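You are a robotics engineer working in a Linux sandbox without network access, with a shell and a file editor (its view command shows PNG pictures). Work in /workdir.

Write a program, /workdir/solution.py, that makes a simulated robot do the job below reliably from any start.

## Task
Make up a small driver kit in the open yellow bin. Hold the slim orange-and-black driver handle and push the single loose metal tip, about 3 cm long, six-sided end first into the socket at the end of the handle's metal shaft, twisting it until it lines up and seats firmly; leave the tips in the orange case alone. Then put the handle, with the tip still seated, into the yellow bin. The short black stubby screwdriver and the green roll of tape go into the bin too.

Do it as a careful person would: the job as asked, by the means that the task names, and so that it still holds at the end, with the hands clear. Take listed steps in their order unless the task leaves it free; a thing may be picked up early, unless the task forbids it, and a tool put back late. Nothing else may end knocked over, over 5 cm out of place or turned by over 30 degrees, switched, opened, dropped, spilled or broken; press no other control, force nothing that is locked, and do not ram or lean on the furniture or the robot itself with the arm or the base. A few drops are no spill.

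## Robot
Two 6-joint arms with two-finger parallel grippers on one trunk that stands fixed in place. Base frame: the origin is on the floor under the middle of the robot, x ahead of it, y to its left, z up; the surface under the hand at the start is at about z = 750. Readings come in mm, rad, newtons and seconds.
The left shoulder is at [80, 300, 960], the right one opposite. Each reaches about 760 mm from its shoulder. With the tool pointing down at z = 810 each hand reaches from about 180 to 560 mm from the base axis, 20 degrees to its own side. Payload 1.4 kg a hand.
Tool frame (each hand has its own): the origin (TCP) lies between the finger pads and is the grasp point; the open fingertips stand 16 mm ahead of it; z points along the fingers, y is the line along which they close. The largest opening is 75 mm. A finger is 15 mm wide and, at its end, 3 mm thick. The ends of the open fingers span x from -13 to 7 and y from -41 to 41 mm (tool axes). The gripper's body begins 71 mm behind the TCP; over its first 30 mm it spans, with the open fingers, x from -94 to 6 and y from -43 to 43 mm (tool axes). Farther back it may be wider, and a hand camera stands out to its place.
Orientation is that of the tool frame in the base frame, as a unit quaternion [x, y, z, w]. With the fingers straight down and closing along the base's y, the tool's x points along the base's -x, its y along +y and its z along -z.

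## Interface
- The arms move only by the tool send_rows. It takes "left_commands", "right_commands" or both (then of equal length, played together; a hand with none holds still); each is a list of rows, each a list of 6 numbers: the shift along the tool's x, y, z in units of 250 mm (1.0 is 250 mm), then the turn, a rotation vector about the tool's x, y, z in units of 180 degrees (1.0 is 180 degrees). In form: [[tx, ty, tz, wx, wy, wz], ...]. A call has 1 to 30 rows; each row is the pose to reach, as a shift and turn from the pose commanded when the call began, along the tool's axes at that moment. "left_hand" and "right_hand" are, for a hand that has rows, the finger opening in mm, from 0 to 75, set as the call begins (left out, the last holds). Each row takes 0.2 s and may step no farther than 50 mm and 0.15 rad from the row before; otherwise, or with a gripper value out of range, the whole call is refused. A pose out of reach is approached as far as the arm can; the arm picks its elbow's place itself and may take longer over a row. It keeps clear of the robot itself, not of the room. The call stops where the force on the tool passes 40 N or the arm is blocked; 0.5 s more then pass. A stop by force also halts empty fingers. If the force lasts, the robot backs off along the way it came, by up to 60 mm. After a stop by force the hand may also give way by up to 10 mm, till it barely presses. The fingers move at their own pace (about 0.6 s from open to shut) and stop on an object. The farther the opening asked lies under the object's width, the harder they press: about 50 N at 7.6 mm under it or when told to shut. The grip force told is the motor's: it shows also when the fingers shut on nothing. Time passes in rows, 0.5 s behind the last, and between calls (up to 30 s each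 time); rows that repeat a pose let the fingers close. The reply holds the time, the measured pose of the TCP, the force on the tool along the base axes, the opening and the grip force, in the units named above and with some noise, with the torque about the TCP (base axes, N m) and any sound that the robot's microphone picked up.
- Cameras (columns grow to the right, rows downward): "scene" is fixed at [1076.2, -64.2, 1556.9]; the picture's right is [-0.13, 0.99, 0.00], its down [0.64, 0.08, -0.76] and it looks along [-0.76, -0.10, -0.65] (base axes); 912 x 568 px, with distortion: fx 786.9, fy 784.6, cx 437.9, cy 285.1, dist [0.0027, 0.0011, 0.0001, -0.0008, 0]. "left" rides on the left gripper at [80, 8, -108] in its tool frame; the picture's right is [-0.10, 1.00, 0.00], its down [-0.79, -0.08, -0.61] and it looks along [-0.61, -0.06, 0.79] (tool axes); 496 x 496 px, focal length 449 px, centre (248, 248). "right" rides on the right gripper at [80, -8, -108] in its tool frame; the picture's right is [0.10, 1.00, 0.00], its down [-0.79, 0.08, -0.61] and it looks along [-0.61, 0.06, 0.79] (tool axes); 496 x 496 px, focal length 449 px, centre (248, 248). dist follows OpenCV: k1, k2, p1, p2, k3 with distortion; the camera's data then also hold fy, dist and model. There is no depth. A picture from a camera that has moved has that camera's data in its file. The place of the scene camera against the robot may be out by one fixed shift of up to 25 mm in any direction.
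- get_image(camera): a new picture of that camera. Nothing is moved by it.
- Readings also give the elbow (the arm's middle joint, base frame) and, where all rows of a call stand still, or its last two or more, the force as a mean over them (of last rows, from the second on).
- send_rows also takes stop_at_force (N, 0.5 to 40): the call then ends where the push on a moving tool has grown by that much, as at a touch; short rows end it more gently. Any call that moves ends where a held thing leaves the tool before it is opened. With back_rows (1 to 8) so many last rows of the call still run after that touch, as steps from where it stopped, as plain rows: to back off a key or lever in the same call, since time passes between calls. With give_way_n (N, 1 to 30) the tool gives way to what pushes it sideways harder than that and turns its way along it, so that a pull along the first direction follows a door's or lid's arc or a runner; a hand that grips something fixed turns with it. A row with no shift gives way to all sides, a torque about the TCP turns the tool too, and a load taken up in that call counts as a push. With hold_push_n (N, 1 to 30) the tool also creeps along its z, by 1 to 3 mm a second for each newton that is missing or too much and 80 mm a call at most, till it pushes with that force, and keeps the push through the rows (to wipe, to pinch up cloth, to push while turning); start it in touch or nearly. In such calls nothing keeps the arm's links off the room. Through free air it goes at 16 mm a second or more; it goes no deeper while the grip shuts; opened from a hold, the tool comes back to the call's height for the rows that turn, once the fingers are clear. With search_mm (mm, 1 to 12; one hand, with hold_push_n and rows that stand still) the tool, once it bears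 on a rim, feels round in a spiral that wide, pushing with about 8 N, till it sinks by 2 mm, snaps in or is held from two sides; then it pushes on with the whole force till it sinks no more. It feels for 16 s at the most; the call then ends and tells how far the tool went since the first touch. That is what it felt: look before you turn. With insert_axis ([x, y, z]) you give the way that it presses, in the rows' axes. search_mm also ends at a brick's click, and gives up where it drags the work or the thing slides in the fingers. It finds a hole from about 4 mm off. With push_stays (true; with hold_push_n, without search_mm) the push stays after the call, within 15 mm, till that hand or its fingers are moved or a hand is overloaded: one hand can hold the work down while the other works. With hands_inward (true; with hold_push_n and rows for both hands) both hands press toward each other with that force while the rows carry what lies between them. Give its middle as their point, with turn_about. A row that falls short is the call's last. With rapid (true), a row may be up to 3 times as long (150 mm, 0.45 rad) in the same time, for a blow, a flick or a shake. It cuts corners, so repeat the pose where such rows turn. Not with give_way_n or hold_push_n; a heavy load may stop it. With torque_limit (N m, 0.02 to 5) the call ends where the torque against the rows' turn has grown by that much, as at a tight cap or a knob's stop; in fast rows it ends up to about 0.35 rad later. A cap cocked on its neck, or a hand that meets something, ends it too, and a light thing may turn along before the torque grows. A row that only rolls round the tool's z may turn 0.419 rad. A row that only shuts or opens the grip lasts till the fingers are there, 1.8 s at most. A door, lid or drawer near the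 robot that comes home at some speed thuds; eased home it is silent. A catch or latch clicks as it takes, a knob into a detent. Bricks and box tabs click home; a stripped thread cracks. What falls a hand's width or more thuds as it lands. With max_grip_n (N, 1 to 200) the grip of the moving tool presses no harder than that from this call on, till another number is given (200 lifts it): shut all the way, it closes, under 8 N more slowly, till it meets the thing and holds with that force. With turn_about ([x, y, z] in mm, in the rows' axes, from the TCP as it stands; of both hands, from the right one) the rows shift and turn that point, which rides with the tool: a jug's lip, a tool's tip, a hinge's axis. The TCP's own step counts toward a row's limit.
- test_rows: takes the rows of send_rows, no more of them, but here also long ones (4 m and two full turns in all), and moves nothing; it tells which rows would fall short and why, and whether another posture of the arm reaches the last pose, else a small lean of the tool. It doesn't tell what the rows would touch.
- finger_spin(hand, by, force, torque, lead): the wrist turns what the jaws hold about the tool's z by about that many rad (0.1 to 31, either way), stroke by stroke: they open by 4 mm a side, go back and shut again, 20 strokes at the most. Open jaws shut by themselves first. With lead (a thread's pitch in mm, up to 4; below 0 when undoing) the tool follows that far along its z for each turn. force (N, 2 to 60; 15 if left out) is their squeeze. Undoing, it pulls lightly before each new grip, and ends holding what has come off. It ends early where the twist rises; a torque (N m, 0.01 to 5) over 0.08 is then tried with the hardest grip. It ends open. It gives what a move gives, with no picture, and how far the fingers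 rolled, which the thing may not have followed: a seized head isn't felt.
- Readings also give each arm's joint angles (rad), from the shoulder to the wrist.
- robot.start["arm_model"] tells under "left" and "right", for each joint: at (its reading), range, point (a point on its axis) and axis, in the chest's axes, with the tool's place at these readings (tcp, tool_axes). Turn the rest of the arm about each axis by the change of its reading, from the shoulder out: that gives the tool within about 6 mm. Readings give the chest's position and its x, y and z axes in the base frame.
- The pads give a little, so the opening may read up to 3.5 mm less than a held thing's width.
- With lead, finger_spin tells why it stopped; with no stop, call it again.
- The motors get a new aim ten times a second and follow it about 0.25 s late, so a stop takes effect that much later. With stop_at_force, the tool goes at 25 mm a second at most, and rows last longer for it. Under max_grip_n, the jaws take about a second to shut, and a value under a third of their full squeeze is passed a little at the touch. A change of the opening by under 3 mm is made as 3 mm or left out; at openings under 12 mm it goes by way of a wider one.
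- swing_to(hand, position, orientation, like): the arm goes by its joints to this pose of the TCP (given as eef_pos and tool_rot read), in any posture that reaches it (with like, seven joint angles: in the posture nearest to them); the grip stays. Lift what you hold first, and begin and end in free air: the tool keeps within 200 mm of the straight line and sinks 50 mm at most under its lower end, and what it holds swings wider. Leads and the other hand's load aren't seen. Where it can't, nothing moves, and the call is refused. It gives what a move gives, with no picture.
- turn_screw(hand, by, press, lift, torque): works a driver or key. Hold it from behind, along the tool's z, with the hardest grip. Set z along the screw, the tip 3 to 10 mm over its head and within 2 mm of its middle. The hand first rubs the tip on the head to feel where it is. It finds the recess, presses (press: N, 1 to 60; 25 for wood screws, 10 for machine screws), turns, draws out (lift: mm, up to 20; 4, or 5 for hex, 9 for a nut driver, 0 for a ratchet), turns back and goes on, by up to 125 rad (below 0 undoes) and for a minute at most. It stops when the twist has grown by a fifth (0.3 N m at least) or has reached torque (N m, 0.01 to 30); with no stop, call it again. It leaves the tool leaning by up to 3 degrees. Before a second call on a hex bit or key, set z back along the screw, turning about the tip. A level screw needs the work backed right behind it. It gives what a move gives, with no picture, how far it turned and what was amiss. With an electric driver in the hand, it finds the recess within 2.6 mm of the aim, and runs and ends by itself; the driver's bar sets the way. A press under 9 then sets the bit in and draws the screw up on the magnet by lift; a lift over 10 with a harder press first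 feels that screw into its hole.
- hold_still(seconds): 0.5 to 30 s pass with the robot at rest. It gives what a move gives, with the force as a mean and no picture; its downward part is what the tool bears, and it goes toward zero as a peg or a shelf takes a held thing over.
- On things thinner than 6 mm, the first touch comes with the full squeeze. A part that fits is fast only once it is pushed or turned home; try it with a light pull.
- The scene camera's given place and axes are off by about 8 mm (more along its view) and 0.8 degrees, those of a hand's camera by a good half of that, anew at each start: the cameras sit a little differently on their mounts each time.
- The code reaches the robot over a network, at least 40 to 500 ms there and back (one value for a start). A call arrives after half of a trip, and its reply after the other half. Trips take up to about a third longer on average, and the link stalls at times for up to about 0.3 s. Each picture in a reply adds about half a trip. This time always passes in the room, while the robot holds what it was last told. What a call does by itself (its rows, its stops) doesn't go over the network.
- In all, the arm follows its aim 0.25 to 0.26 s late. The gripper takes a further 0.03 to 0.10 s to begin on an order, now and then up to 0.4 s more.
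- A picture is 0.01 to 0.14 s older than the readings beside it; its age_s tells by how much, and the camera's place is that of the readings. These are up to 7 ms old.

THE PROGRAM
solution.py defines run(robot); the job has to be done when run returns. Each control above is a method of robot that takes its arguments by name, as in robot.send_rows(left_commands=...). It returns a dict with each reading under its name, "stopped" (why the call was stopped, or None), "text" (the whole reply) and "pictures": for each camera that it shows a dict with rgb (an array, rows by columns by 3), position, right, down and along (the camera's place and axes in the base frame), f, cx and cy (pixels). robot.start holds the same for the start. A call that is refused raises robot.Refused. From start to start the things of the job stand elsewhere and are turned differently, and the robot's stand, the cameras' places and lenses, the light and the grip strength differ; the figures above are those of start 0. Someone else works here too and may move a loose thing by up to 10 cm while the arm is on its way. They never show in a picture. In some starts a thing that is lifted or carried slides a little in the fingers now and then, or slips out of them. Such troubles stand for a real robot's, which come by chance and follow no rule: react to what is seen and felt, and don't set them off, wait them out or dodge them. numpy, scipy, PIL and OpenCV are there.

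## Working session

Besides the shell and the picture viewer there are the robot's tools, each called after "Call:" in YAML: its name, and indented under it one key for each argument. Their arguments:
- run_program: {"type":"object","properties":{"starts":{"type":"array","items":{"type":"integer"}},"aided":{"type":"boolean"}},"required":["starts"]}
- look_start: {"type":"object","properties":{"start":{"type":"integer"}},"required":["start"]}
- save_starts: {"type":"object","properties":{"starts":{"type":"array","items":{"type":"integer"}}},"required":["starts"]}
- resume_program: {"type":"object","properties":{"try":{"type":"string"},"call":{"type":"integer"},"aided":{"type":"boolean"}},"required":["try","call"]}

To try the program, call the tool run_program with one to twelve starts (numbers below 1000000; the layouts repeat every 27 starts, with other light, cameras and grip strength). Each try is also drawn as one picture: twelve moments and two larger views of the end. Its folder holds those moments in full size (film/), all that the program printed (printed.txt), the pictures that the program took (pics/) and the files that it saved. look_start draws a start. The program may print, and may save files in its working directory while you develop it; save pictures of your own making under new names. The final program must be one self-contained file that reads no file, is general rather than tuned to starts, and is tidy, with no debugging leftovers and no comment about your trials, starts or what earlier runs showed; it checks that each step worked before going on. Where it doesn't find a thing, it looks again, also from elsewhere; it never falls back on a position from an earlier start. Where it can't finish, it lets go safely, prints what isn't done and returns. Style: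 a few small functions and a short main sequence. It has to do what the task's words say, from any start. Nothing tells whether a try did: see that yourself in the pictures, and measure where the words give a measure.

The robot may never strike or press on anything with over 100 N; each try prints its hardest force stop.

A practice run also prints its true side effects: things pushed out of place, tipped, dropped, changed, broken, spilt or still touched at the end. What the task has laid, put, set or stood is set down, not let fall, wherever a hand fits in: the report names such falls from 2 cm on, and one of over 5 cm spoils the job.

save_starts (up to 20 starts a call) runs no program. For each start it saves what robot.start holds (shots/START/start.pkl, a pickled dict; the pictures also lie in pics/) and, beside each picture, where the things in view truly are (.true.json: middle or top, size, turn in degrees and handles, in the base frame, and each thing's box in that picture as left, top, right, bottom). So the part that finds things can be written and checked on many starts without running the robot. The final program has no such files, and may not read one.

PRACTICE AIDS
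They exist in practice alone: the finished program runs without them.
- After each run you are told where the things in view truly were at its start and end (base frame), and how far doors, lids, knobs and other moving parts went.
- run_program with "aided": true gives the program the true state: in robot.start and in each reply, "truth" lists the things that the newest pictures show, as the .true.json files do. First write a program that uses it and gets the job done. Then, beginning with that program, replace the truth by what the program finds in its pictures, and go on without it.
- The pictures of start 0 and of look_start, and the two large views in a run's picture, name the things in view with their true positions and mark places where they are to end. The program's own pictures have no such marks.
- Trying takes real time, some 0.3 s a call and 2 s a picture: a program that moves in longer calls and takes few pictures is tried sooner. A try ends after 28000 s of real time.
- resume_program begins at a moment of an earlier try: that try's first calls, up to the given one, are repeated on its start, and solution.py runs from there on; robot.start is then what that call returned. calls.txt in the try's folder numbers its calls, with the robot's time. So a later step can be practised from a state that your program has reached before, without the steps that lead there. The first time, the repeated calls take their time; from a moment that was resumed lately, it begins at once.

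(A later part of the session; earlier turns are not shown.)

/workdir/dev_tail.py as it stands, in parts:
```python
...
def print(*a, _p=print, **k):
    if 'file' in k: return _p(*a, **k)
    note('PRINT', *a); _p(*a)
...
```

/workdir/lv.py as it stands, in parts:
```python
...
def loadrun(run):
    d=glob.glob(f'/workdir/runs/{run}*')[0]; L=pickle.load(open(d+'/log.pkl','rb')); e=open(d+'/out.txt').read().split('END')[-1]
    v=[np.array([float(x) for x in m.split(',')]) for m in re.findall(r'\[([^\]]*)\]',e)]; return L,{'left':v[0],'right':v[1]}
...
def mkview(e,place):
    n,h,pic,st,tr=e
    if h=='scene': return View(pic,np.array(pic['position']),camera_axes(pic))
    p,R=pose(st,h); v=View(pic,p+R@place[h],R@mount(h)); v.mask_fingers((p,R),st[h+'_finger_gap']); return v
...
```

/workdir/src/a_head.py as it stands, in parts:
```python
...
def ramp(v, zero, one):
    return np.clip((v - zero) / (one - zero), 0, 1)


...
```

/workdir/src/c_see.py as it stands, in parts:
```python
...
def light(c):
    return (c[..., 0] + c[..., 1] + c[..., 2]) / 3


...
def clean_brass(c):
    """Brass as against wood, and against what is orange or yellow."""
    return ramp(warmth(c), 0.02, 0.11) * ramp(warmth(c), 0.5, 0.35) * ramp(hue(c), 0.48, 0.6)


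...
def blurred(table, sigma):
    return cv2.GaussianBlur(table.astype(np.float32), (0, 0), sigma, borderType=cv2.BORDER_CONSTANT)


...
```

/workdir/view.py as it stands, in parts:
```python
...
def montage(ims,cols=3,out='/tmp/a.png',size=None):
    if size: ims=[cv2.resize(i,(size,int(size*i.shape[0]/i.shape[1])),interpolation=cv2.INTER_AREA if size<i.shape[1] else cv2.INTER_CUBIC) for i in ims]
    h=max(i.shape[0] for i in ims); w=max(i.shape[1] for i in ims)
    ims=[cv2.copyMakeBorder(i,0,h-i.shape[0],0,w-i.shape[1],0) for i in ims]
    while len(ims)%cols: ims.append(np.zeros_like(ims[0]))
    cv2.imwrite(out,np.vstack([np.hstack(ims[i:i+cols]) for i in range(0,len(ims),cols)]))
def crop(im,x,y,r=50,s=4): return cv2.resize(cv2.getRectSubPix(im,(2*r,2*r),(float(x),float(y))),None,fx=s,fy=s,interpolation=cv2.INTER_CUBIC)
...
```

```bash
cd /workdir && cat src/b_arm.py src/d_bin.py; cat dev_tail.py; cat lv.py; cat lg.sh mt.sh; ls; ls runs 2>/dev/null | tail -5
```

```text
# ---------------------------------------------------------------- the arms

UPPER_ARM, FOREARM, FOREARM_BEND, WRIST = 264.0, 252.2, 0.240, 74.2
TCP_OFFSET = np.array([43.95, 0, 166.08])
LOWEST = np.array([-2.58, -1.536, FOREARM_BEND + 0.35, -1.536, -1.536, -2.059])
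HIGHEST = np.array([2.58, 2.059, 3.054, 1.536, 1.536, 2.059])
STIFFNESS = np.array([80, 80, 80, 10, 10, 10]) * 1000.0  # N mm per rad
STICTION = np.array([0.004, 0.014, 0.005, 0.007, 0.008, 0.008])  # rad
FROM_ABOVE = np.array([0, -0.03, -0.02, 0.045, 0, 0])


def base(hand):
    return np.array([60, 300 * SIDE[hand], 960.0])


def chain(hand, q):
    """A point on each joint's axis, these axes, and the tool's orientation."""
    turret = rz(q[0])
    shoulder = base(hand) + 20 * turret[:, 0]
    elbow = shoulder + UPPER_ARM * (turret @ ry(q[1]))[:, 2]
    knuckle = elbow + FOREARM * (turret @ ry(q[1] + q[2] - FOREARM_BEND))[:, 2]
    link = turret @ ry(q[1] + q[2] + q[3])
    wrist, R = knuckle + WRIST * link[:, 2], link @ rx(q[4]) @ rz(q[5])
    return [base(hand), shoulder, elbow, knuckle, wrist, wrist], [UP, *3 * [turret[:, 1]], link[:, 0], R[:, 2]], R


def forward(hand, q):
    points, _, R = chain(hand, q)
    return points[-1] + R @ TCP_OFFSET, R


def inverse(hand, pose):
    wrist = pose[0] - pose[1] @ TCP_OFFSET - base(hand)
    turret = np.arctan2(wrist[1], wrist[0])
    M = rz(-turret) @ pose[1]
    pitch = np.arctan2(M[0, 2], M[2, 2]) % (2 * np.pi)
    r, z = np.hypot(*wrist[:2]) - 20 - WRIST * np.sin(pitch), wrist[2] - WRIST * np.cos(pitch)
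    bend = np.arccos(np.clip((r * r + z * z - UPPER_ARM ** 2 - FOREARM ** 2) / (2 * UPPER_ARM * FOREARM), -1, 1))
    shoulder = np.arctan2(r, z) - np.arctan2(FOREARM * np.sin(bend), UPPER_ARM + FOREARM * np.cos(bend))
    elbow = bend + FOREARM_BEND
    return np.array([turret, shoulder, elbow, pitch - shoulder - elbow, -np.arcsin(M[1, 2]), np.arctan2(M[1, 0], M[1, 1])])


def slack(hand, pose, joints=slice(6)):
    """How far the joints stay from their limits at a pose, in rad; below zero out of reach."""
    q = inverse(hand, pose)
    return np.minimum(q - LOWEST, HIGHEST - q)[joints].min()


def lean(hand, q, point, force):
    """How far the soft joints must be sent past q to press with a force at a point."""
    points, axes, _ = chain(hand, q)
    return np.cross(axes, point - np.array(points)) @ force / STIFFNESS


def raised(pose, height):
    return pose[0] + height * UP, pose[1]


def leaned_out(hand, pose, degrees):
    """The pose with the fingers swung away from the arm's base."""
    return pose[0], turned(unit(np.cross(pose[0] - base(hand), UP)) * degrees) @ pose[1]


def column(hand, pose, top):
    """Poses straight up from a pose to a height, leaning out where the arm could not reach otherwise."""
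    poses, degrees = [pose], 0
    for z in np.linspace(pose[0][2], top, int(np.ceil(max(top - pose[0][2], 0) / 30)) + 1)[1:]:
        upright = np.append(pose[0][:2], z), pose[1]
        while degrees < min(z - pose[0][2], 120) / 2 and slack(hand, leaned_out(hand, upright, degrees), [2, 3]) < 0.08:
            degrees += 2
        poses.append(leaned_out(hand, upright, degrees))
    return poses


def waypoints(hand, stations):
    """Joint positions from the first station through the others, close enough together to be rows."""
    path = []
    for a, b in zip(stations, stations[1:]):
        (p, R), (p1, R1) = forward(hand, a), forward(hand, b)
        turn = Rotation.from_matrix(R.T @ R1).magnitude()
        rows = max(np.linalg.norm(p1 - p) / 35, turn / 0.11, abs(b - a).max() / 0.09, abs(b - a)[:3].max() / 0.065)
        path += list(np.linspace(a, b, int(rows) + 2)[1:])
    return path


class Arms:
    """Moves the arms by their joints, and learns by how much these trail their commands."""

    def __init__(self, robot):
        self.robot, self.state = robot, robot.start
        self.latched = False  # whether the tip is fast in the socket
        self.command = {hand: self.joints(hand) for hand in SIDE}
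        self.trail = {hand: np.zeros(6) for hand in SIDE}

    def pose(self, hand):
        return np.array(self.state[f"{hand}_eef_pos"]), Rotation.from_quat(self.state[f"{hand}_tool_rot"]).as_matrix()

    def joints(self, hand):
        return inverse(hand, self.pose(hand))

    def aim(self, hand):
        return self.command[hand] - self.trail[hand]

    def gap(self, hand):
        return self.state[f"{hand}_finger_gap"]

    def listen(self, reply):
        for sound in re.findall("snap|pop", str(reply.get("heard"))):
            self.latched = sound == "snap"
        return reply

    def sent(self, hand, q):
        now = self.command[hand]
        return np.clip(q + self.trail[hand], np.minimum(LOWEST + 0.02, now), np.maximum(HIGHEST - 0.02, now))

    def rows(self, hand, path):
        p0, R0 = forward(hand, self.command[hand])
        rows, last = [], np.zeros(3)
        for q in path:
            p, R = forward(hand, self.sent(hand, q))
            turn = Rotation.from_matrix(R0.T @ R).as_rotvec() / np.pi
            last = turn - 2 * unit(turn) if np.linalg.norm(turn - last) > 1 else turn
            rows.append([*(p - p0) @ R0 / 250, *last])
        return {f"{hand}_commands": np.array(rows).tolist()}

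    def allows(self, hand, stations):
        """Whether the arm can pass these joint positions without meeting the robot itself."""
        path = waypoints(hand, [self.aim(hand), *stations])
        path = path[::-(len(path) // 30 + 1)][::-1]
        with suppress(self.robot.Refused):
            return "fall short" not in self.robot.test_rows(**self.rows(hand, path))["text"]

    def send(self, paths, **options):
        """Play one call's rows; raises Failed where the call is cut short."""
        for hand, path in paths.items():
            options.update(self.rows(hand, path))
        try:
            self.state = self.robot.send_rows(**options)
        except self.robot.Refused as refusal:
            raise Failed(f"a move was refused: {refusal}")
        self.listen(self.state)
        stop = self.state["stopped"] or ("out of reach" in self.state["text"] and "out of reach")
        for hand, path in paths.items():
            self.command[hand] = self.joints(hand) if stop else self.sent(hand, path[-1])
        if stop:
            raise Failed(f"a move was cut short: {stop}")

    def together(self, goals, rows, **options):
        self.send({hand: np.linspace(self.aim(hand), goal, rows + 1)[1:] for hand, goal in goals.items()}, **options)

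    def align(self, hand):
        """Command the present pose outright, after a call that ended at an unknown one."""
        p, R = forward(hand, self.command[hand])
        with suppress(self.robot.Refused):
            self.state = self.robot.swing_to(hand=hand, position=p.tolist(), like=self.state[f"{hand}_joint angles"],
                                             orientation=Rotation.from_matrix(R).as_quat().tolist())

    def follow(self, hand, stations, gap=None, **options):
        path = waypoints(hand, [self.aim(hand), *stations])
        if gap is not None:
            options[f"{hand}_hand"] = gap
        for start in range(0, len(path), 20):
            self.send({hand: path[start:start + 20]}, **options)

    def learn(self, hand, wanted, gain=1.0):
        self.trail[hand] = np.clip(self.trail[hand] + gain * (wanted - self.joints(hand)), -0.08, 0.08)

    def move(self, hand, stations, gap=None):
        """Move through free air."""
        self.follow(hand, stations, gap)
        self.learn(hand, stations[-1], 0.7)

    def ease(self, hand, goal, away, *onward):
        """Come to `goal` from the side of `away`, every joint far enough to take up its friction."""
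        back = np.where(away - goal < -0.004, -1, 1) * np.maximum(abs(away - goal), 3 * STICTION)
        self.follow(hand, [goal + k * back for k in (1, 1, 0.8, 0.6, 0.4, 0.2, 0)] + list(onward))

    def hover(self, hand, pose):
        q = inverse(hand, pose)
        self.ease(hand, q, q + FROM_ABOVE)
        self.learn(hand, q)

    def touch(self, hand, pose, enough=1.5):
        """Press lightly down at a pose, and a little harder while the hand sinks and is more than `enough` too high.
        Returns whether something stopped it."""
        q, near = inverse(hand, pose), inverse(hand, raised(pose, 6))
        self.ease(hand, near, near + FROM_ABOVE, near, q, q + lean(hand, q, pose[0], -2 * UP))
        before = np.inf
        for force in (3.2, 4.4, 5.6, 6.8):
            short = self.pose(hand)[0][2] - pose[0][2]
            if short < enough or before - short < 1:
                return short >= enough
            before = short
            self.follow(hand, [q + lean(hand, q, pose[0], -force * UP)])

    def set_gap(self, hand, gap, squeeze=200):
        self.follow(hand, 5 * [self.aim(hand)], gap, max_grip_n=squeeze)

# ---------------------------------------------------------------- the bin

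BIN_LENGTH, BIN_WIDTH, BIN_HEIGHT, BIN_FRONT = 235, 150, 125, 65


@dataclass
class Bin:
    """The middle of the bin's floor, and the heading of its length toward the low front wall."""
    centre: np.ndarray
    yaw: float

    def point(self, along, across, height):
        """A point by its distance from the back wall, from the centre line and from the floor."""
        return self.centre + rz(np.radians(self.yaw)) @ [along - BIN_LENGTH / 2, across, height]

    def distance(self, points):
        half = np.array([BIN_LENGTH, BIN_WIDTH, BIN_HEIGHT]) / 2
        local = (points - self.centre) @ rz(np.radians(self.yaw)) - UP * half
        return np.linalg.norm(np.maximum(abs(local) - half, 0), axis=-1)

    def covers(self, point):
        return self.distance(np.append(point[:2], TABLE + 50)) == 0

    def faces(self):
        corners = np.array([(0, -1), (0, 1), (1, 1), (1, -1)]) * [BIN_LENGTH, BIN_WIDTH / 2]
        tops = (BIN_HEIGHT, BIN_HEIGHT, BIN_FRONT, BIN_HEIGHT)
        faces = [[(*a, 0), (*b, 0), (*b, top), (*a, top)] for a, b, top in zip(corners, np.roll(corners, -1, 0), tops)]
        return np.array([[self.point(*corner) for corner in face] for face in [*faces, np.c_[corners, [0] * 4]]])


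def fit_bin(view, guess, hand=None):
    """The bin near a guess whose outline best matches the yellow in a view, and how well it does.
    From a hand at a given place the view's height and tilt are fitted too."""
    colour = yellow(view.image)
    gain = colour - (0.3 + 0.7 * mat(view.image)) * (1 - colour) * (1 - black(view.image)) * view.open

    def outline(x):
        faces = Bin(guess.centre + [x[0], x[1], 0], guess.yaw + x[2] / 2).faces()
        if hand is not None:
            faces = hand + (faces + x[3] * UP - hand) @ turned(heading(guess.yaw + 90) * x[4] / 5)
        mask = np.zeros(gain.shape, np.uint8)
        for pixels in view.pixel(faces):
            cv2.fillConvexPoly(mask, (pixels * 16).astype(np.int32), 1, shift=4)
        return mask > 0

    x = np.zeros(3 if hand is None else 5)
    for step in (30, 15, 8):
        simplex = x + step * np.r_[np.eye(len(x)), [[-0.3] * len(x)]]
        x = optimize.minimize(lambda x: -gain[outline(x)].sum() / gain.size, x, method="Nelder-Mead",
                              options={"initial_simplex": simplex, "xatol": 0.5, "fatol": 1e-4}).x
    match = gain[outline(x)].sum() / max(colour.sum(), 0.3 * outline(x).sum(), 1)
    return Bin(guess.centre + [x[0], x[1], 0], guess.yaw + x[2] / 2), match


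def spot_bin(view):
    """A rough place of the bin, and how well it matches the view."""
    blob = cv2.GaussianBlur(view.rate(yellow, FLOOR + 65 * UP, 0), (0, 0), 5)
    centre = FLOOR.reshape(-1, 3)[blob.argmax()] + 3 * UP
    fits = [fit_bin(view, Bin(centre, bearing(centre) + turn)) for turn in (-45, 0, 45)]
    return max(fits, key=lambda fit: fit[1])




# ---- development only
import sys, pickle, traceback, time
np.set_printoptions(precision=1, suppress=True, linewidth=200)
_out = open('out.txt', 'w'); _log = []; _st = {'n': 0, 'depth': 0}
def note(*a): print(' ' * _st['depth'] + f"[{_st['n']}]", *a, file=_out, flush=True)
def _fmt(x):
    if isinstance(x, Thing): return f'{x.name}{x.centre[:2]} {x.yaw:.0f} s{x.score:.2f}'
    if isinstance(x, Grip): return f'G({x.turn},{x.pitch},{x.ahead},{x.beside},{x.skew})'
    if isinstance(x, Bin): return f'bin{x.centre[:2]} {x.yaw:.1f}'
    if isinstance(x, tuple) and len(x) == 2 and getattr(x[1], 'shape', 0) == (3, 3): return f'{x[0]} x{x[1][:,0].round(2).tolist()} y{x[1][:,1].round(2).tolist()}'
    if isinstance(x, list) and len(x) > 3: return f'list{len(x)}'
    if isinstance(x, (list, tuple)): return '(' + ', '.join(_fmt(y) for y in x) + ')'
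    if isinstance(x, (float, np.floating)): return f'{x:.2f}'
    if isinstance(x, (str, int, np.ndarray, bool, np.bool_, type(None))): return str(x)
    return ''
def _wrap(owner, name, before=False, extra=None):
    f = owner[name] if isinstance(owner, dict) else getattr(owner, name)
    def g(*a, **k):
        if before: note(name, *map(_fmt, a)); _st['depth'] += 1
        try: r = f(*a, **k)
        except Exception as e:
            if not getattr(e, 'noted', 0): e.noted = 1; note('!!', name, repr(e))
            raise
        finally:
            if before: _st['depth'] -= 1
        if not before: note(name, *map(_fmt, a), '->', _fmt(r), extra(*a) if extra else '')
        return r
    if isinstance(owner, dict): owner[name] = g
    else: setattr(owner, name, g)
for n in ('approach', 'pick', 'put', 'lay_down', 'find', 'look_at_bin'): _wrap(Bench, n, True)
for n in ('in_bin', 'candidates', 'choose_grip', 'choose_place', 'sight', 'sight_tip'): _wrap(Bench, n)
_wrap(globals(), 'fit_bin')
_wrap(Mating, 'gauge', extra=lambda s: f'shift {s.shift} off {s.offset()}')
_wrap(Mating, 'measure', extra=lambda s: s.tip and f'socket {s.socket[0]} {np.degrees(Rotation.from_matrix((ry(np.radians(20)) @ rz(np.pi)).T @ s.socket[1]).as_rotvec())} tip {s.tip[0]} {np.degrees(Rotation.from_matrix(s.tip[1]).as_rotvec())}')
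_wrap(Arms, 'touch', extra=lambda s, h, p, *e: s.pose(h)[0] - p[0])
_wrap(Arms, 'set_gap', extra=lambda s, h, *g: s.gap(h))
_wrap(Mating, 'look', extra=lambda s, *r: f'{sys._getframe(3).f_code.co_name} shift {s.shift} bend {np.degrees(s.bend)} off {s.offset()}')
_wrap(Mating, 'shows_tip')
for n in ('place', 'creep', 'press'): _wrap(Mating, n, extra=lambda s, *a: f'off {s.offset()} {s.arms.latched} gap {s.arms.gap("right")}')
_wrap(Mating, 'meet', extra=lambda s: _fmt(s.mouth()))
_look = Mating.look
def _look2(s, *reach, **k):
    r = _look(s, *reach, **k); m = s.mouth(); t = compose(s.arms.pose('right'), s.tip)
    back = Rotation.from_rotvec(-s.bend).as_matrix()
    _log.append((_st['n'], 'geo', {'right': (m, t), 'left': (compose(s.arms.pose('left'), s.socket), (t[0] - s.shift, back @ t[1]))}, None, None)); return r
Mating.look = _look2
class _Robot:
    def __init__(s, r): s.r, s.start, s.Refused, s.last = r, r.start, r.Refused, r.start
    def __getattr__(s, name):
        def call(**k):
            _st['n'] += 1; rep = getattr(s.r, name)(**k)
            if name == 'get_image':
                pic = dict(rep['pictures'][k['camera']]); _log.append((_st['n'], k['camera'], pic, {a: b for a, b in s.last.items() if a not in ('pictures', 'truth', 'arm_model', 'text')}, rep.get('truth')))
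            elif name == 'test_rows':
                if 'fall short' in rep['text']: note('test', rep['text'][:130])
            else:
                s.last = rep
                if rep.get('heard'): note('HEARD', rep['heard'])
                if rep['stopped'] or 'out of reach' in rep['text']: note('STOP', rep['stopped'], [v for a, v in rep.items() if 'out of reach' in a])
            return rep
        return call
_run = run
def print(*a, _p=print, **k):
    if 'file' in k: return _p(*a, **k)
    note('PRINT', *a); _p(*a)
_Eyes = Eyes.__init__
def _keep(s, *a): _Eyes(s, *a); _st['eyes'] = s
Eyes.__init__ = _keep
def run(robot):
    try: _run(_Robot(robot))
    except Exception: note(traceback.format_exc()[-900:])
    note('END', _st['eyes'].place, round(time.process_time()))
    pickle.dump(_log, open('log.pkl', 'wb'))
import sys,glob,pickle,re; sys.path.insert(0,'/workdir')
from view import *
for f in sorted(glob.glob('/workdir/src/*.py')): exec(open(f).read())
np.set_printoptions(precision=1,suppress=True,linewidth=200)
def loadrun(run):
    d=glob.glob(f'/workdir/runs/{run}*')[0]; L=pickle.load(open(d+'/log.pkl','rb')); e=open(d+'/out.txt').read().split('END')[-1]
    v=[np.array([float(x) for x in m.split(',')]) for m in re.findall(r'\[([^\]]*)\]',e)]; return L,{'left':v[0],'right':v[1]}
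def mount(h):
    s=SIDE[h]; a=unit([-.6095,-.06*s,.7905]); r=unit(np.cross(a,[0,0,1.])); r=r*np.sign(r[1]); return np.c_[r,np.cross(a,r),a]
def pose(st,h): return np.array(st[h+'_eef_pos']),Rotation.from_quat(st[h+'_tool_rot']).as_matrix()
def mkview(e,place):
    n,h,pic,st,tr=e
    if h=='scene': return View(pic,np.array(pic['position']),camera_axes(pic))
    p,R=pose(st,h); v=View(pic,p+R@place[h],R@mount(h)); v.mask_fingers((p,R),st[h+'_finger_gap']); return v
if __name__=='__main__':
    L,place=loadrun(sys.argv[1]); a,b=int(sys.argv[2]),int(sys.argv[3]); ims=[]; mode=sys.argv[4] if len(sys.argv)>4 else ''
    for e in L:
        if a<=e[0]<=b and e[1]!='geo':
            im=np.ascontiguousarray(e[2]['rgb'][...,::-1])
            if 'm' in mode: im[cv2.Canny((mkview(e,place).open*255).astype(np.uint8),50,100)>0]=(255,255,0)
            if 'z' in mode: im=crop(im,245,130,110,2)
            cv2.putText(im,f'{e[0]} {e[1]}',(3,18),0,.6,(0,0,255),2); ims.append(im)
    c=min(len(ims),5 if len(ims)>8 else 4); montage(ims,c,size=min(496,1600//c))
# lg.sh RUN [pattern]
for f in /workdir/runs/$1*/out.txt; do echo "== $f"; grep -v '^  File\|^    \|^ *~\|^$' $f | sed 's/ x\[[^]]*\] y\[[^]]*\]//g; s/-> None//; s/  */ /g' | grep -E "${2:-.}" | cut -c1-${3:-170}; done
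# one line per start: mating trace and setbacks
for d in /workdir/runs/$1*; do r=$(basename $d); sh /workdir/lg.sh $r 'measure|\] look |!! look|gauge|HEARD|PRINT|shows_tip' 190 | sed 's/.*look -> *enter.*off/E/; s/.*look.* enter .*off/E/; s/.*look.* aim .*off/c/; s/.*look.* bring_near .*off/P/; s/.*!! look.*/-/; s/.*gauge -> \([^ ]*\).*/g\1/; s/== .workdir.runs.//; s/.out.txt//; s/.*HEARD//; s/.*measure -> True socket \[ *\([^ ]*\) [^]]*\] \[ *\([^ ]*\) .*tip \[\([^ ]*\) [^[]*\[ *\([^ ]*\) .*/M(\1 f\2 t\3 \4)/; s/.*measure -> False.*/M-/; s/.*PRINT/!!/; s/: the commanded pose.*//; s/.*shows_tip ->/S/; s/Setback://' | tr '\n' ' ' | sed "s/  */ /g; s/\[ /[/g; s/ \]/]/g" | cut -c1-${2:-700}; echo; done
__pycache__
build.sh
cv.py
dbg.py
dev.py
dev_tail.py
dt.py
ed.py
exp.py
exp1.py
exp2.py
exp3.py
exp4.py
exp_head.py
exp_ins.py
exp_pick.py
fine.py
fine2.py
geo.py
geo2.py
ib.py
kin.py
lg.sh
lv.py
ms.py
mt.sh
out.txt
pics
prof.py
reg.py
runs
sg.py
shots
show.sh
soft.py
solution.py
src
start0
t_det.py
t_hand.py
t_place.py
t_scene.py
tipz.py
tl.py
tools.py
view.py
vis.py
065_start113
066_start114
066_start130
067_start115
067_start157
```

```bash
cd /workdir && cat /tmp/fr3.py; echo ------; cat /tmp/bn2.py; echo -----; cat /tmp/pr.py; cat view.py | head -40; sh mt.sh 067_start115 1500; ls runs | tail -50 | tr '\n' ' '
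```

```text
from lv import *
np.set_printoptions(precision=1,suppress=True,linewidth=220); ims=[]
for d in sorted(glob.glob('runs/05[78]*')+glob.glob('runs/052*')):
    run=d[5:]; L,place=loadrun(run); out=[]; kinds=dict((int(a),b) for a,b in re.findall(r'\[(\d+)\] look +(\d+)',open(d+'/out.txt').read())); R=[];T=[]
    for i,e in enumerate(L):
        if e[1]!='geo' or kinds.get(e[0]) not in ('4','6','3'): continue
        v=mkview(L[i-1],place); st=L[i-1][3]; tipf=compose(invert(pose(st,'right')),e[2]['right'][1])
        end=e[2]['left'][1][0]; back=-e[2]['left'][1][1][:,0]; ac=v.frame(end,back)[0]; mo=e[2]['left'][0][0]
        try:
            p,a,r=fit_rod(v,end,back,clean_brass,2.2,(3.5,tipf[0][0]-8),0,3); x=(p-end)@ac; y=(p-mo)@ac
        except Failed: x=y=np.nan; p=end; a=back; r=0
        T.append(f'{x:.1f}'+(f'(E{y:.1f})' if kinds[e[0]]=='6' else ''))
        if not abs(x)<0.45 and run[:3]!='052':
            im=v.strip(p,a,ac,np.arange(-4,14,.09),np.arange(-7,7,.09)); im=(np.clip(im/1.2,0,1)**.7*255).astype(np.uint8)[...,::-1].copy()
            for q in (0,3.5,tipf[0][0]-8):
                for sg in (-1,1): cv2.circle(im,(int((7+sg*r)/.09),int((q+4)/.09)),2,(255,0,0),-1)
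            cv2.putText(im,f'{run[-3:]} {e[0]} {x:.1f}',(2,14),0,.45,(0,0,255),1); ims.append(im)
        v=mkview(L[i-2],place); m=e[2]['right'][0]
        try: q,ax=find_socket(v,m[0],m[1][:,0],4); R.append((q-m[0])@unit(m[0]-v.origin))
        except Failed: R.append(np.nan)
    print(run[2:],*T[:16],'| ray',np.array(R[:16]))
ims=ims[:30]; ims+= [ims[0]*0]*(-len(ims)%10)
cv2.imwrite('/tmp/a.png',np.vstack([np.hstack(ims[i:i+10]) for i in range(0,len(ims),10)]))
------
from lv import *
for d in sorted(glob.glob('runs/061*')+glob.glob('runs/058*')):
    run=d[5:]; L,place=loadrun(run); log=re.sub(' +',' ',open(d+'/out.txt').read()); out=[]
    fits=re.findall(r'\[(\d+)\] fit_bin bin\[ *(\S+) +(\S+) *\] (\S+) \[.*-> \(bin\[ *(\S+) +(\S+) *\] (\S+), (\S+)\)',log)
    E={e[0]:e for e in L if e[1]=='right'}
    ref=np.median([[float(x) for x in f[4:6]] for f in fits if E[int(f[0])][3]['right_finger_gap']>70],0)
    for f in fits:
        e=E[int(f[0])]
        if e[3]['right_finger_gap']>70: continue
        g=Bin(np.array([float(f[1]),float(f[2]),753]),float(f[3])); v=mkview(e,place)
        v.open*=1-black(v.image)
        b,m=fit_bin(v,g,pose(e[3],'right')[0])
        out.append(f"g{e[3]['right_finger_gap']:.0f}: {float(f[4])-ref[0]:.0f}>{b.centre[0]-ref[0]:.0f},{b.centre[1]-ref[1]:.0f} {m:.2f}")
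    print(run[2:],*out,sep=' | ')
-----
from lv import *
for d in sorted(glob.glob('runs/'+sys.argv[1]+'*')):
    run=d[5:]; L,place=loadrun(run); log=re.sub(' +',' ',open(d+'/out.txt').read()); out=[]
    E={e[0]:e for e in L if e[1]=='right'}
    for n,ok in re.findall(r'\[(\d+)\] measure -> (\w+)',log):
        e=E[int(n)-(ok=='True')]; view=mkview(e,place); p,R=pose(e[3],'right')
        end, score = find_tip_end(view, p + R @ [19.5, 0, 14], -R[:, 0], 7); out.append(f'{n}: {(end-p)@R[:,0]:.1f} s{score:.2f}')
    print(run,*out,sep=' | ')
import sys,cv2,glob,numpy as np
def montage(ims,cols=3,out='/tmp/a.png',size=None):
    if size: ims=[cv2.resize(i,(size,int(size*i.shape[0]/i.shape[1])),interpolation=cv2.INTER_AREA if size<i.shape[1] else cv2.INTER_CUBIC) for i in ims]
    h=max(i.shape[0] for i in ims); w=max(i.shape[1] for i in ims)
    ims=[cv2.copyMakeBorder(i,0,h-i.shape[0],0,w-i.shape[1],0) for i in ims]
    while len(ims)%cols: ims.append(np.zeros_like(ims[0]))
    cv2.imwrite(out,np.vstack([np.hstack(ims[i:i+cols]) for i in range(0,len(ims),cols)]))
def crop(im,x,y,r=50,s=4): return cv2.resize(cv2.getRectSubPix(im,(2*r,2*r),(float(x),float(y))),None,fx=s,fy=s,interpolation=cv2.INTER_CUBIC)
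if __name__=='__main__':
    f=[x for x in sorted(glob.glob(sys.argv[1]+'/pics/*.png')) if '/000_' not in x]
    if len(sys.argv)>2: f=eval('f['+sys.argv[2]+']')
    ims=[cv2.imread(x) for x in f]
    for x,i in zip(f,ims): cv2.putText(i,x.split('/')[-1][:-4],(3,15),0,.55,(0,0,255),1)
    montage(ims,cols=int(sys.argv[3]) if len(sys.argv)>3 else 3,size=int(sys.argv[4]) if len(sys.argv)>4 else 496)
067_start115 M- M(41.6 f61.9 t19.9 0.) M(41.7 f57.4 t20.1 -0.) - - - - - !! the tip could not be brought before the socket. M(42.1 f58.6 t20.1 0.) M(42.2 f60.2 t20.1 0.) - P [-7.6 -1.7 -3.] c [-1. -1.6 -3.] c [-1.2 -0.3 -2.5] c [-1.2 -0.1 -2.2] E [1.8 0.3 -0.2] E [4.6 0.1 -0.3] g7.65 snap g12.61 S True !! the stubby was not found. !! the stubby does not lie as it did. !! the stubby does not lie as it did. !! Not done: the stubby is not in the bin. 

041_start70 041_start73 043_start63 044_start63 045_start0 046_start63 047_start63 048_start63 049_start63 050_start60 050_start64 050_start73 050_start89 050_start92 050_start93 051_start89 051_start93 051_start94 051_start95 051_start96 051_start98 052_start95 053_start95 054_start95 055_start96 056_start96 057_start96 058_start101 058_start102 058_start104 058_start105 058_start106 058_start99 059_start96 060_start95 061_start107 061_start108 061_start109 061_start110 061_start111 061_start112 062_start109 063_start109 064_start103 065_start103 065_start113 066_start114 066_start130 067_start115 067_start157 
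```

```bash
cd /workdir && sh lg.sh 067_start115 . 150 | sed -n '25,75p'; cat > /tmp/g1.py <<'E'
from lv import *
L,place=loadrun('067_start115'); ims=[]
for e in L:
    if e[0] in (148,151,154,157,160,191) and e[1]=='left':
        v=mkview(e,place); im=np.ascontiguousarray(e[2]['rgb'][...,::-1])
        g=light(v.image); 
        a=crop(im,245,110,90,2); b=crop(np.repeat((clean_brass(v.image)*255).astype(np.uint8)[...,None],3,2),245,110,90,2)
        sat=e[2]['rgb'].min(2)
        c=crop(np.repeat((ramp(sat,225,255)*255).astype(np.uint8)[...,None],3,2),245,110,90,2)
        ims.append(np.vstack([a,b,c]))
montage(ims,len(ims),size=260)
E
PYTHONPATH=$PYTHONPATH:. python /tmp/g1.py
```

```text
 [51] set_gap right 30 30.4
[52] find handle
 [56] candidates handle [475.9 -7.9 750. ] 160 -> (handle[475.6 -16.5] 140 s0.93, handle[504. -46.5] 309 s0.20) 
 [60] candidates handle [475.6 -16.5 759. ] 130 -> (handle[478.6 -14. ] 141 s0.97, handle[510.3 -42.6] 320 s0.34) 
[63] choose_grip handle[478.6 -14. ] 141 s0.97 left (G(0,-20,7,0,0)) -> G(0,-20,7,0,0) 
[63] approach left handle[478.6 -14. ] 141 s0.97 G(0,-20,7,0,0)
 [68] sight left handle[478.6 -14. ] 141 s0.97 -> handle[481.2 -34.1] 142 s0.73 
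 [70] sight left handle[481.2 -34.1] 142 s0.73 -> handle[480.3 -33.4] 144 s0.88 
[70] pick left handle[480.3 -33.4] 144 s0.88 G(0,-20,7,0,0)
 [72] touch left [474.6 -29.3 765. ] -> True [ 0.5 -1.1 10.6]
 [73] touch left [466.2 -20.9 775.6] -> False [-1.7 -0.3 1. ]
 [74] set_gap left 0 200 17.5
[75] find tip
 [76] candidates tip [330. 50. 750.] 520 -> (tip[ 489. -205.4] 272 s0.64, tip[479.1 -10.5] 238 s0.28) 
 [83] candidates tip [ 489. -205.4 752. ] 160 -> (tip[ 474. -216.3] 89 s0.77, tip[ 466.8 -150.8] 334 s0.31) 
 [87] candidates tip [ 474. -216.3 752. ] 130 -> (tip[ 477. -217.6] 91 s0.93, tip[ 469. -110.8] 145 s0.17) 
[88] choose_grip tip[ 477. -217.6] 91 s0.93 right list7 -> G(0,0,-5.6,0,0) 
[88] approach right tip[ 477. -217.6] 91 s0.93 G(0,0,-5.6,0,0)
 [93] sight right tip[ 477. -217.6] 91 s0.93 -> tip[ 478.5 -214.2] 92 s0.97 
[93] pick right tip[ 478.5 -214.2] 92 s0.97 G(0,0,-5.6,0,0)
 [94] touch right [ 478.7 -219.8 765. ] -> False [-1. 0.6 -0.3]
 [95] sight_tip right tip[ 478.5 -214.2] 92 s0.97 -0.30 -> tip[ 478.9 -214.8] 92 s0.97 
 [96] touch right [ 479.1 -220.4 764.7] -> False [ 0.3 -0.3 0.4]
 [97] sight_tip right tip[ 478.9 -214.8] 92 s0.97 0.10 -> tip[ 479.7 -215. ] 92 s0.97 
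 [98] set_gap right 0 200 2.9
[100] measure -> False None
[100] lay_down right right list7
 [100] choose_place tip right G(0,0,-5.6,0,0) right list7 -> tip[ 480. -220.] 180 s0.00 
 [101] put right [ 485.6 -220. 765. ] 14
 [106] touch right [ 485.6 -220. 765. ] -9 -> True [0.9 1.1 1. ]
 [108] set_gap right 16 15.8
[109] find tip
 [113] candidates tip [ 485.6 -219. 750. ] 160 -> (tip[ 471.7 -220. ] 180 s0.88, tip[ 452.1 -128. ] 91 s0.27) 
 [117] candidates tip [ 471.7 -220. 752. ] 130 -> (tip[ 474.3 -219.6] 180 s0.99, tip[ 472.3 -107.5] 182 s0.17) 
[118] choose_grip tip[ 474.3 -219.6] 180 s0.99 right list7 -> G(0,0,-5.6,0,0) 
[118] approach right tip[ 474.3 -219.6] 180 s0.99 G(0,0,-5.6,0,0)
 [122] sight right tip[ 474.3 -219.6] 180 s0.99 -> tip[ 477.3 -220.7] 179 s0.97 
[122] pick right tip[ 477.3 -220.7] 179 s0.97 G(0,0,-5.6,0,0)
 [123] touch right [ 482.9 -220.8 765. ] -> False [1.3 0.3 0.9]
 [124] sight_tip right tip[ 477.3 -220.7] 179 s0.97 0.90 -> tip[ 478.1 -220.5] 179 s0.97 
 [125] set_gap right 0 200 2.7
[128] measure -> True socket [41.6 0.3 -4.3] [61.9 0.8 0.5] tip [19.9 0.1 14. ] [ 0. -0. -0.3]
[138] meet -> [410. 40. 840.] [410.7 40.3 843.9]
[140] measure -> True socket [41.7 0.3 -4.3] [57.4 0.5 0.7] tip [20.1 0.2 14. ] [-0. 0. -0.]
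[142] place 22 off [-22.2 -0.6 -2.1] False gap 2.7
[144] place 14 off [-13.6 -0. -1. ] False gap 2.7
[146] place 7 off [-7.5 0.9 -2.3] False gap 2.7
[148] !! look Failed('a part is hidden from the camera')
[149] place 7 off [-6.9 0.6 -2.7] False gap 2.7
[151] !! look Failed('the tip is not to be seen')
[152] place 7 off [-6.5 1.2 -0.4] False gap 2.7
```

View /tmp/a.png

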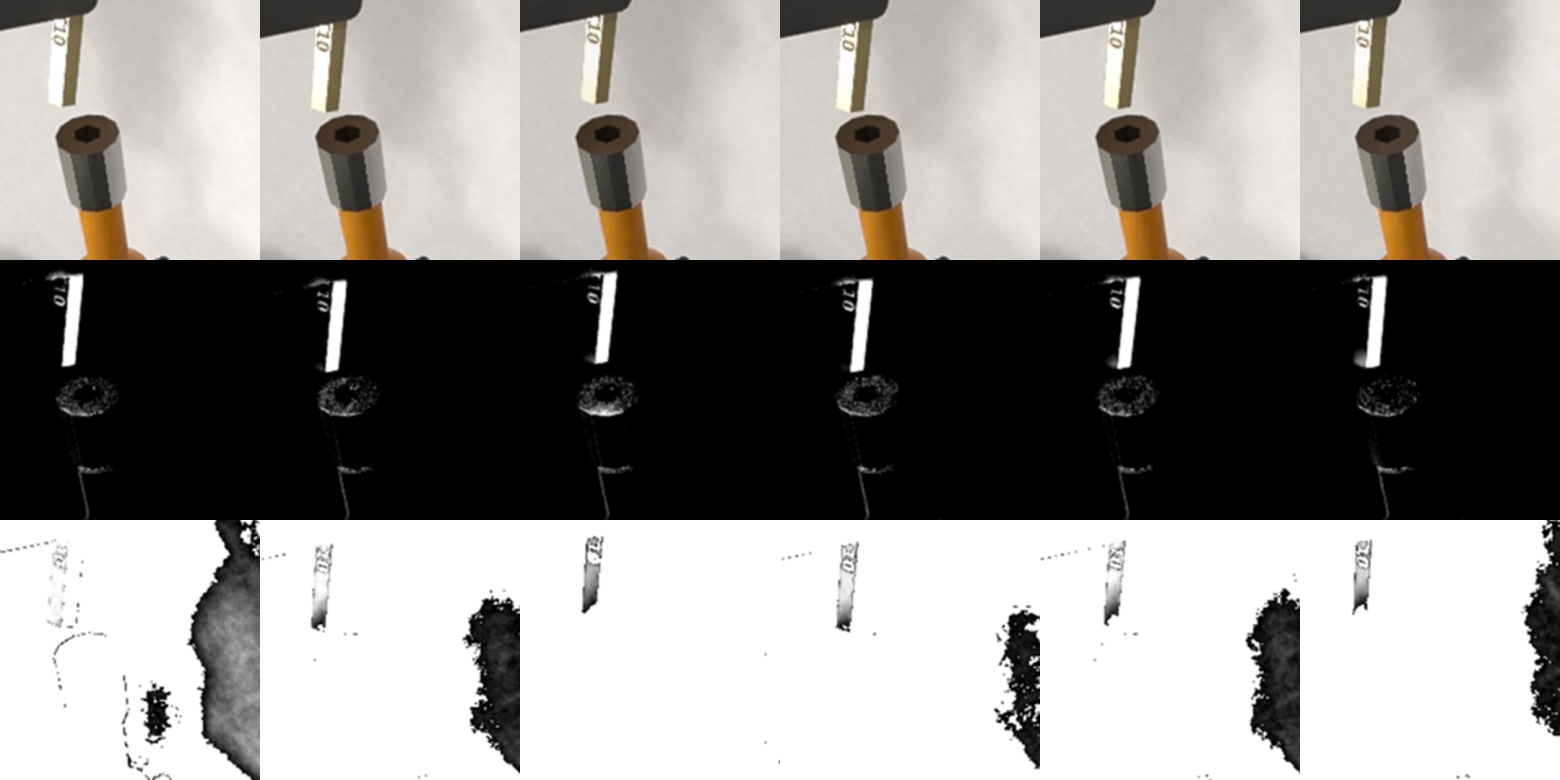

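```bash
cd /workdir && cat > /tmp/g2.py <<'E'
from lv import *
ims=[]
def glint(v,rgb):
    g=rgb[...,1].astype(np.float32)
    shine=cv2.morphologyEx(g,cv2.MORPH_TOPHAT,np.ones((21,21)))
    return (g>245)&(shine>12)&(blurred(clean_brass(v.image),5)>0.03)
rows=[]
for d in sorted(glob.glob('runs/06[1567]*')+glob.glob('runs/058*')):
    run=d[5:]; L,place=loadrun(run); c=[]; sat=[]
    for e in L:
        if e[1]=='geo': continue
        v=mkview(e,place); m=glint(v,e[2]['rgb']); c.append(m.sum()); sat.append((e[2]['rgb'][...,1]>245).mean())
        if m.sum()>40: 
            n,lab,stt,cen=cv2.connectedComponentsWithStats(m.astype(np.uint8)); k=1+stt[1:,4].argmax()
            im=np.ascontiguousarray(e[2]['rgb'][...,::-1]).copy(); im[m]=(255,0,255)
            im=crop(im,*cen[k],40,2); cv2.putText(im,f'{run[-3:]} {e[0]}{e[1][0]} {m.sum()}',(2,12),0,.42,(0,0,255),1); rows.append((run,im))
    print(run,len(c),'n>40:',(np.array(c)>40).sum(),'max',max(c),'sat %.2f %.2f'%(np.median(sat),max(sat)))
ims=[r[1] for r in rows]; print(len(ims)); ims=ims[::max(1,len(ims)//50+1)]
montage(ims,10)
E
PYTHONPATH=$PYTHONPATH:. python /tmp/g2.py
```

```text
058_start101 71 n>40: 19 max 542 sat 0.00 0.08
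058_start102 92 n>40: 21 max 492 sat 0.00 0.00
058_start104 95 n>40: 21 max 284 sat 0.00 0.00
058_start105 128 n>40: 24 max 534 sat 0.00 0.00
058_start106 63 n>40: 2 max 224 sat 0.00 0.09
058_start99 140 n>40: 37 max 303 sat 0.00 0.00
061_start107 73 n>40: 11 max 134 sat 0.00 0.00
061_start108 61 n>40: 8 max 198 sat 0.00 0.00
061_start109 83 n>40: 57 max 1098 sat 0.00 0.25
061_start110 65 n>40: 10 max 140 sat 0.00 0.00
061_start111 64 n>40: 0 max 4 sat 0.00 0.00
061_start112 62 n>40: 38 max 893 sat 0.00 0.03
065_start103 256 n>40: 61 max 462 sat 0.00 0.11
065_start113 76 n>40: 9 max 202 sat 0.00 0.00
066_start114 70 n>40: 3 max 535 sat 0.00 0.03
066_start130 91 n>40: 21 max 1224 sat 0.00 0.21
067_start115 102 n>40: 37 max 1146 sat 0.00 0.24
067_start157 99 n>40: 29 max 842 sat 0.00 0.01
408
```

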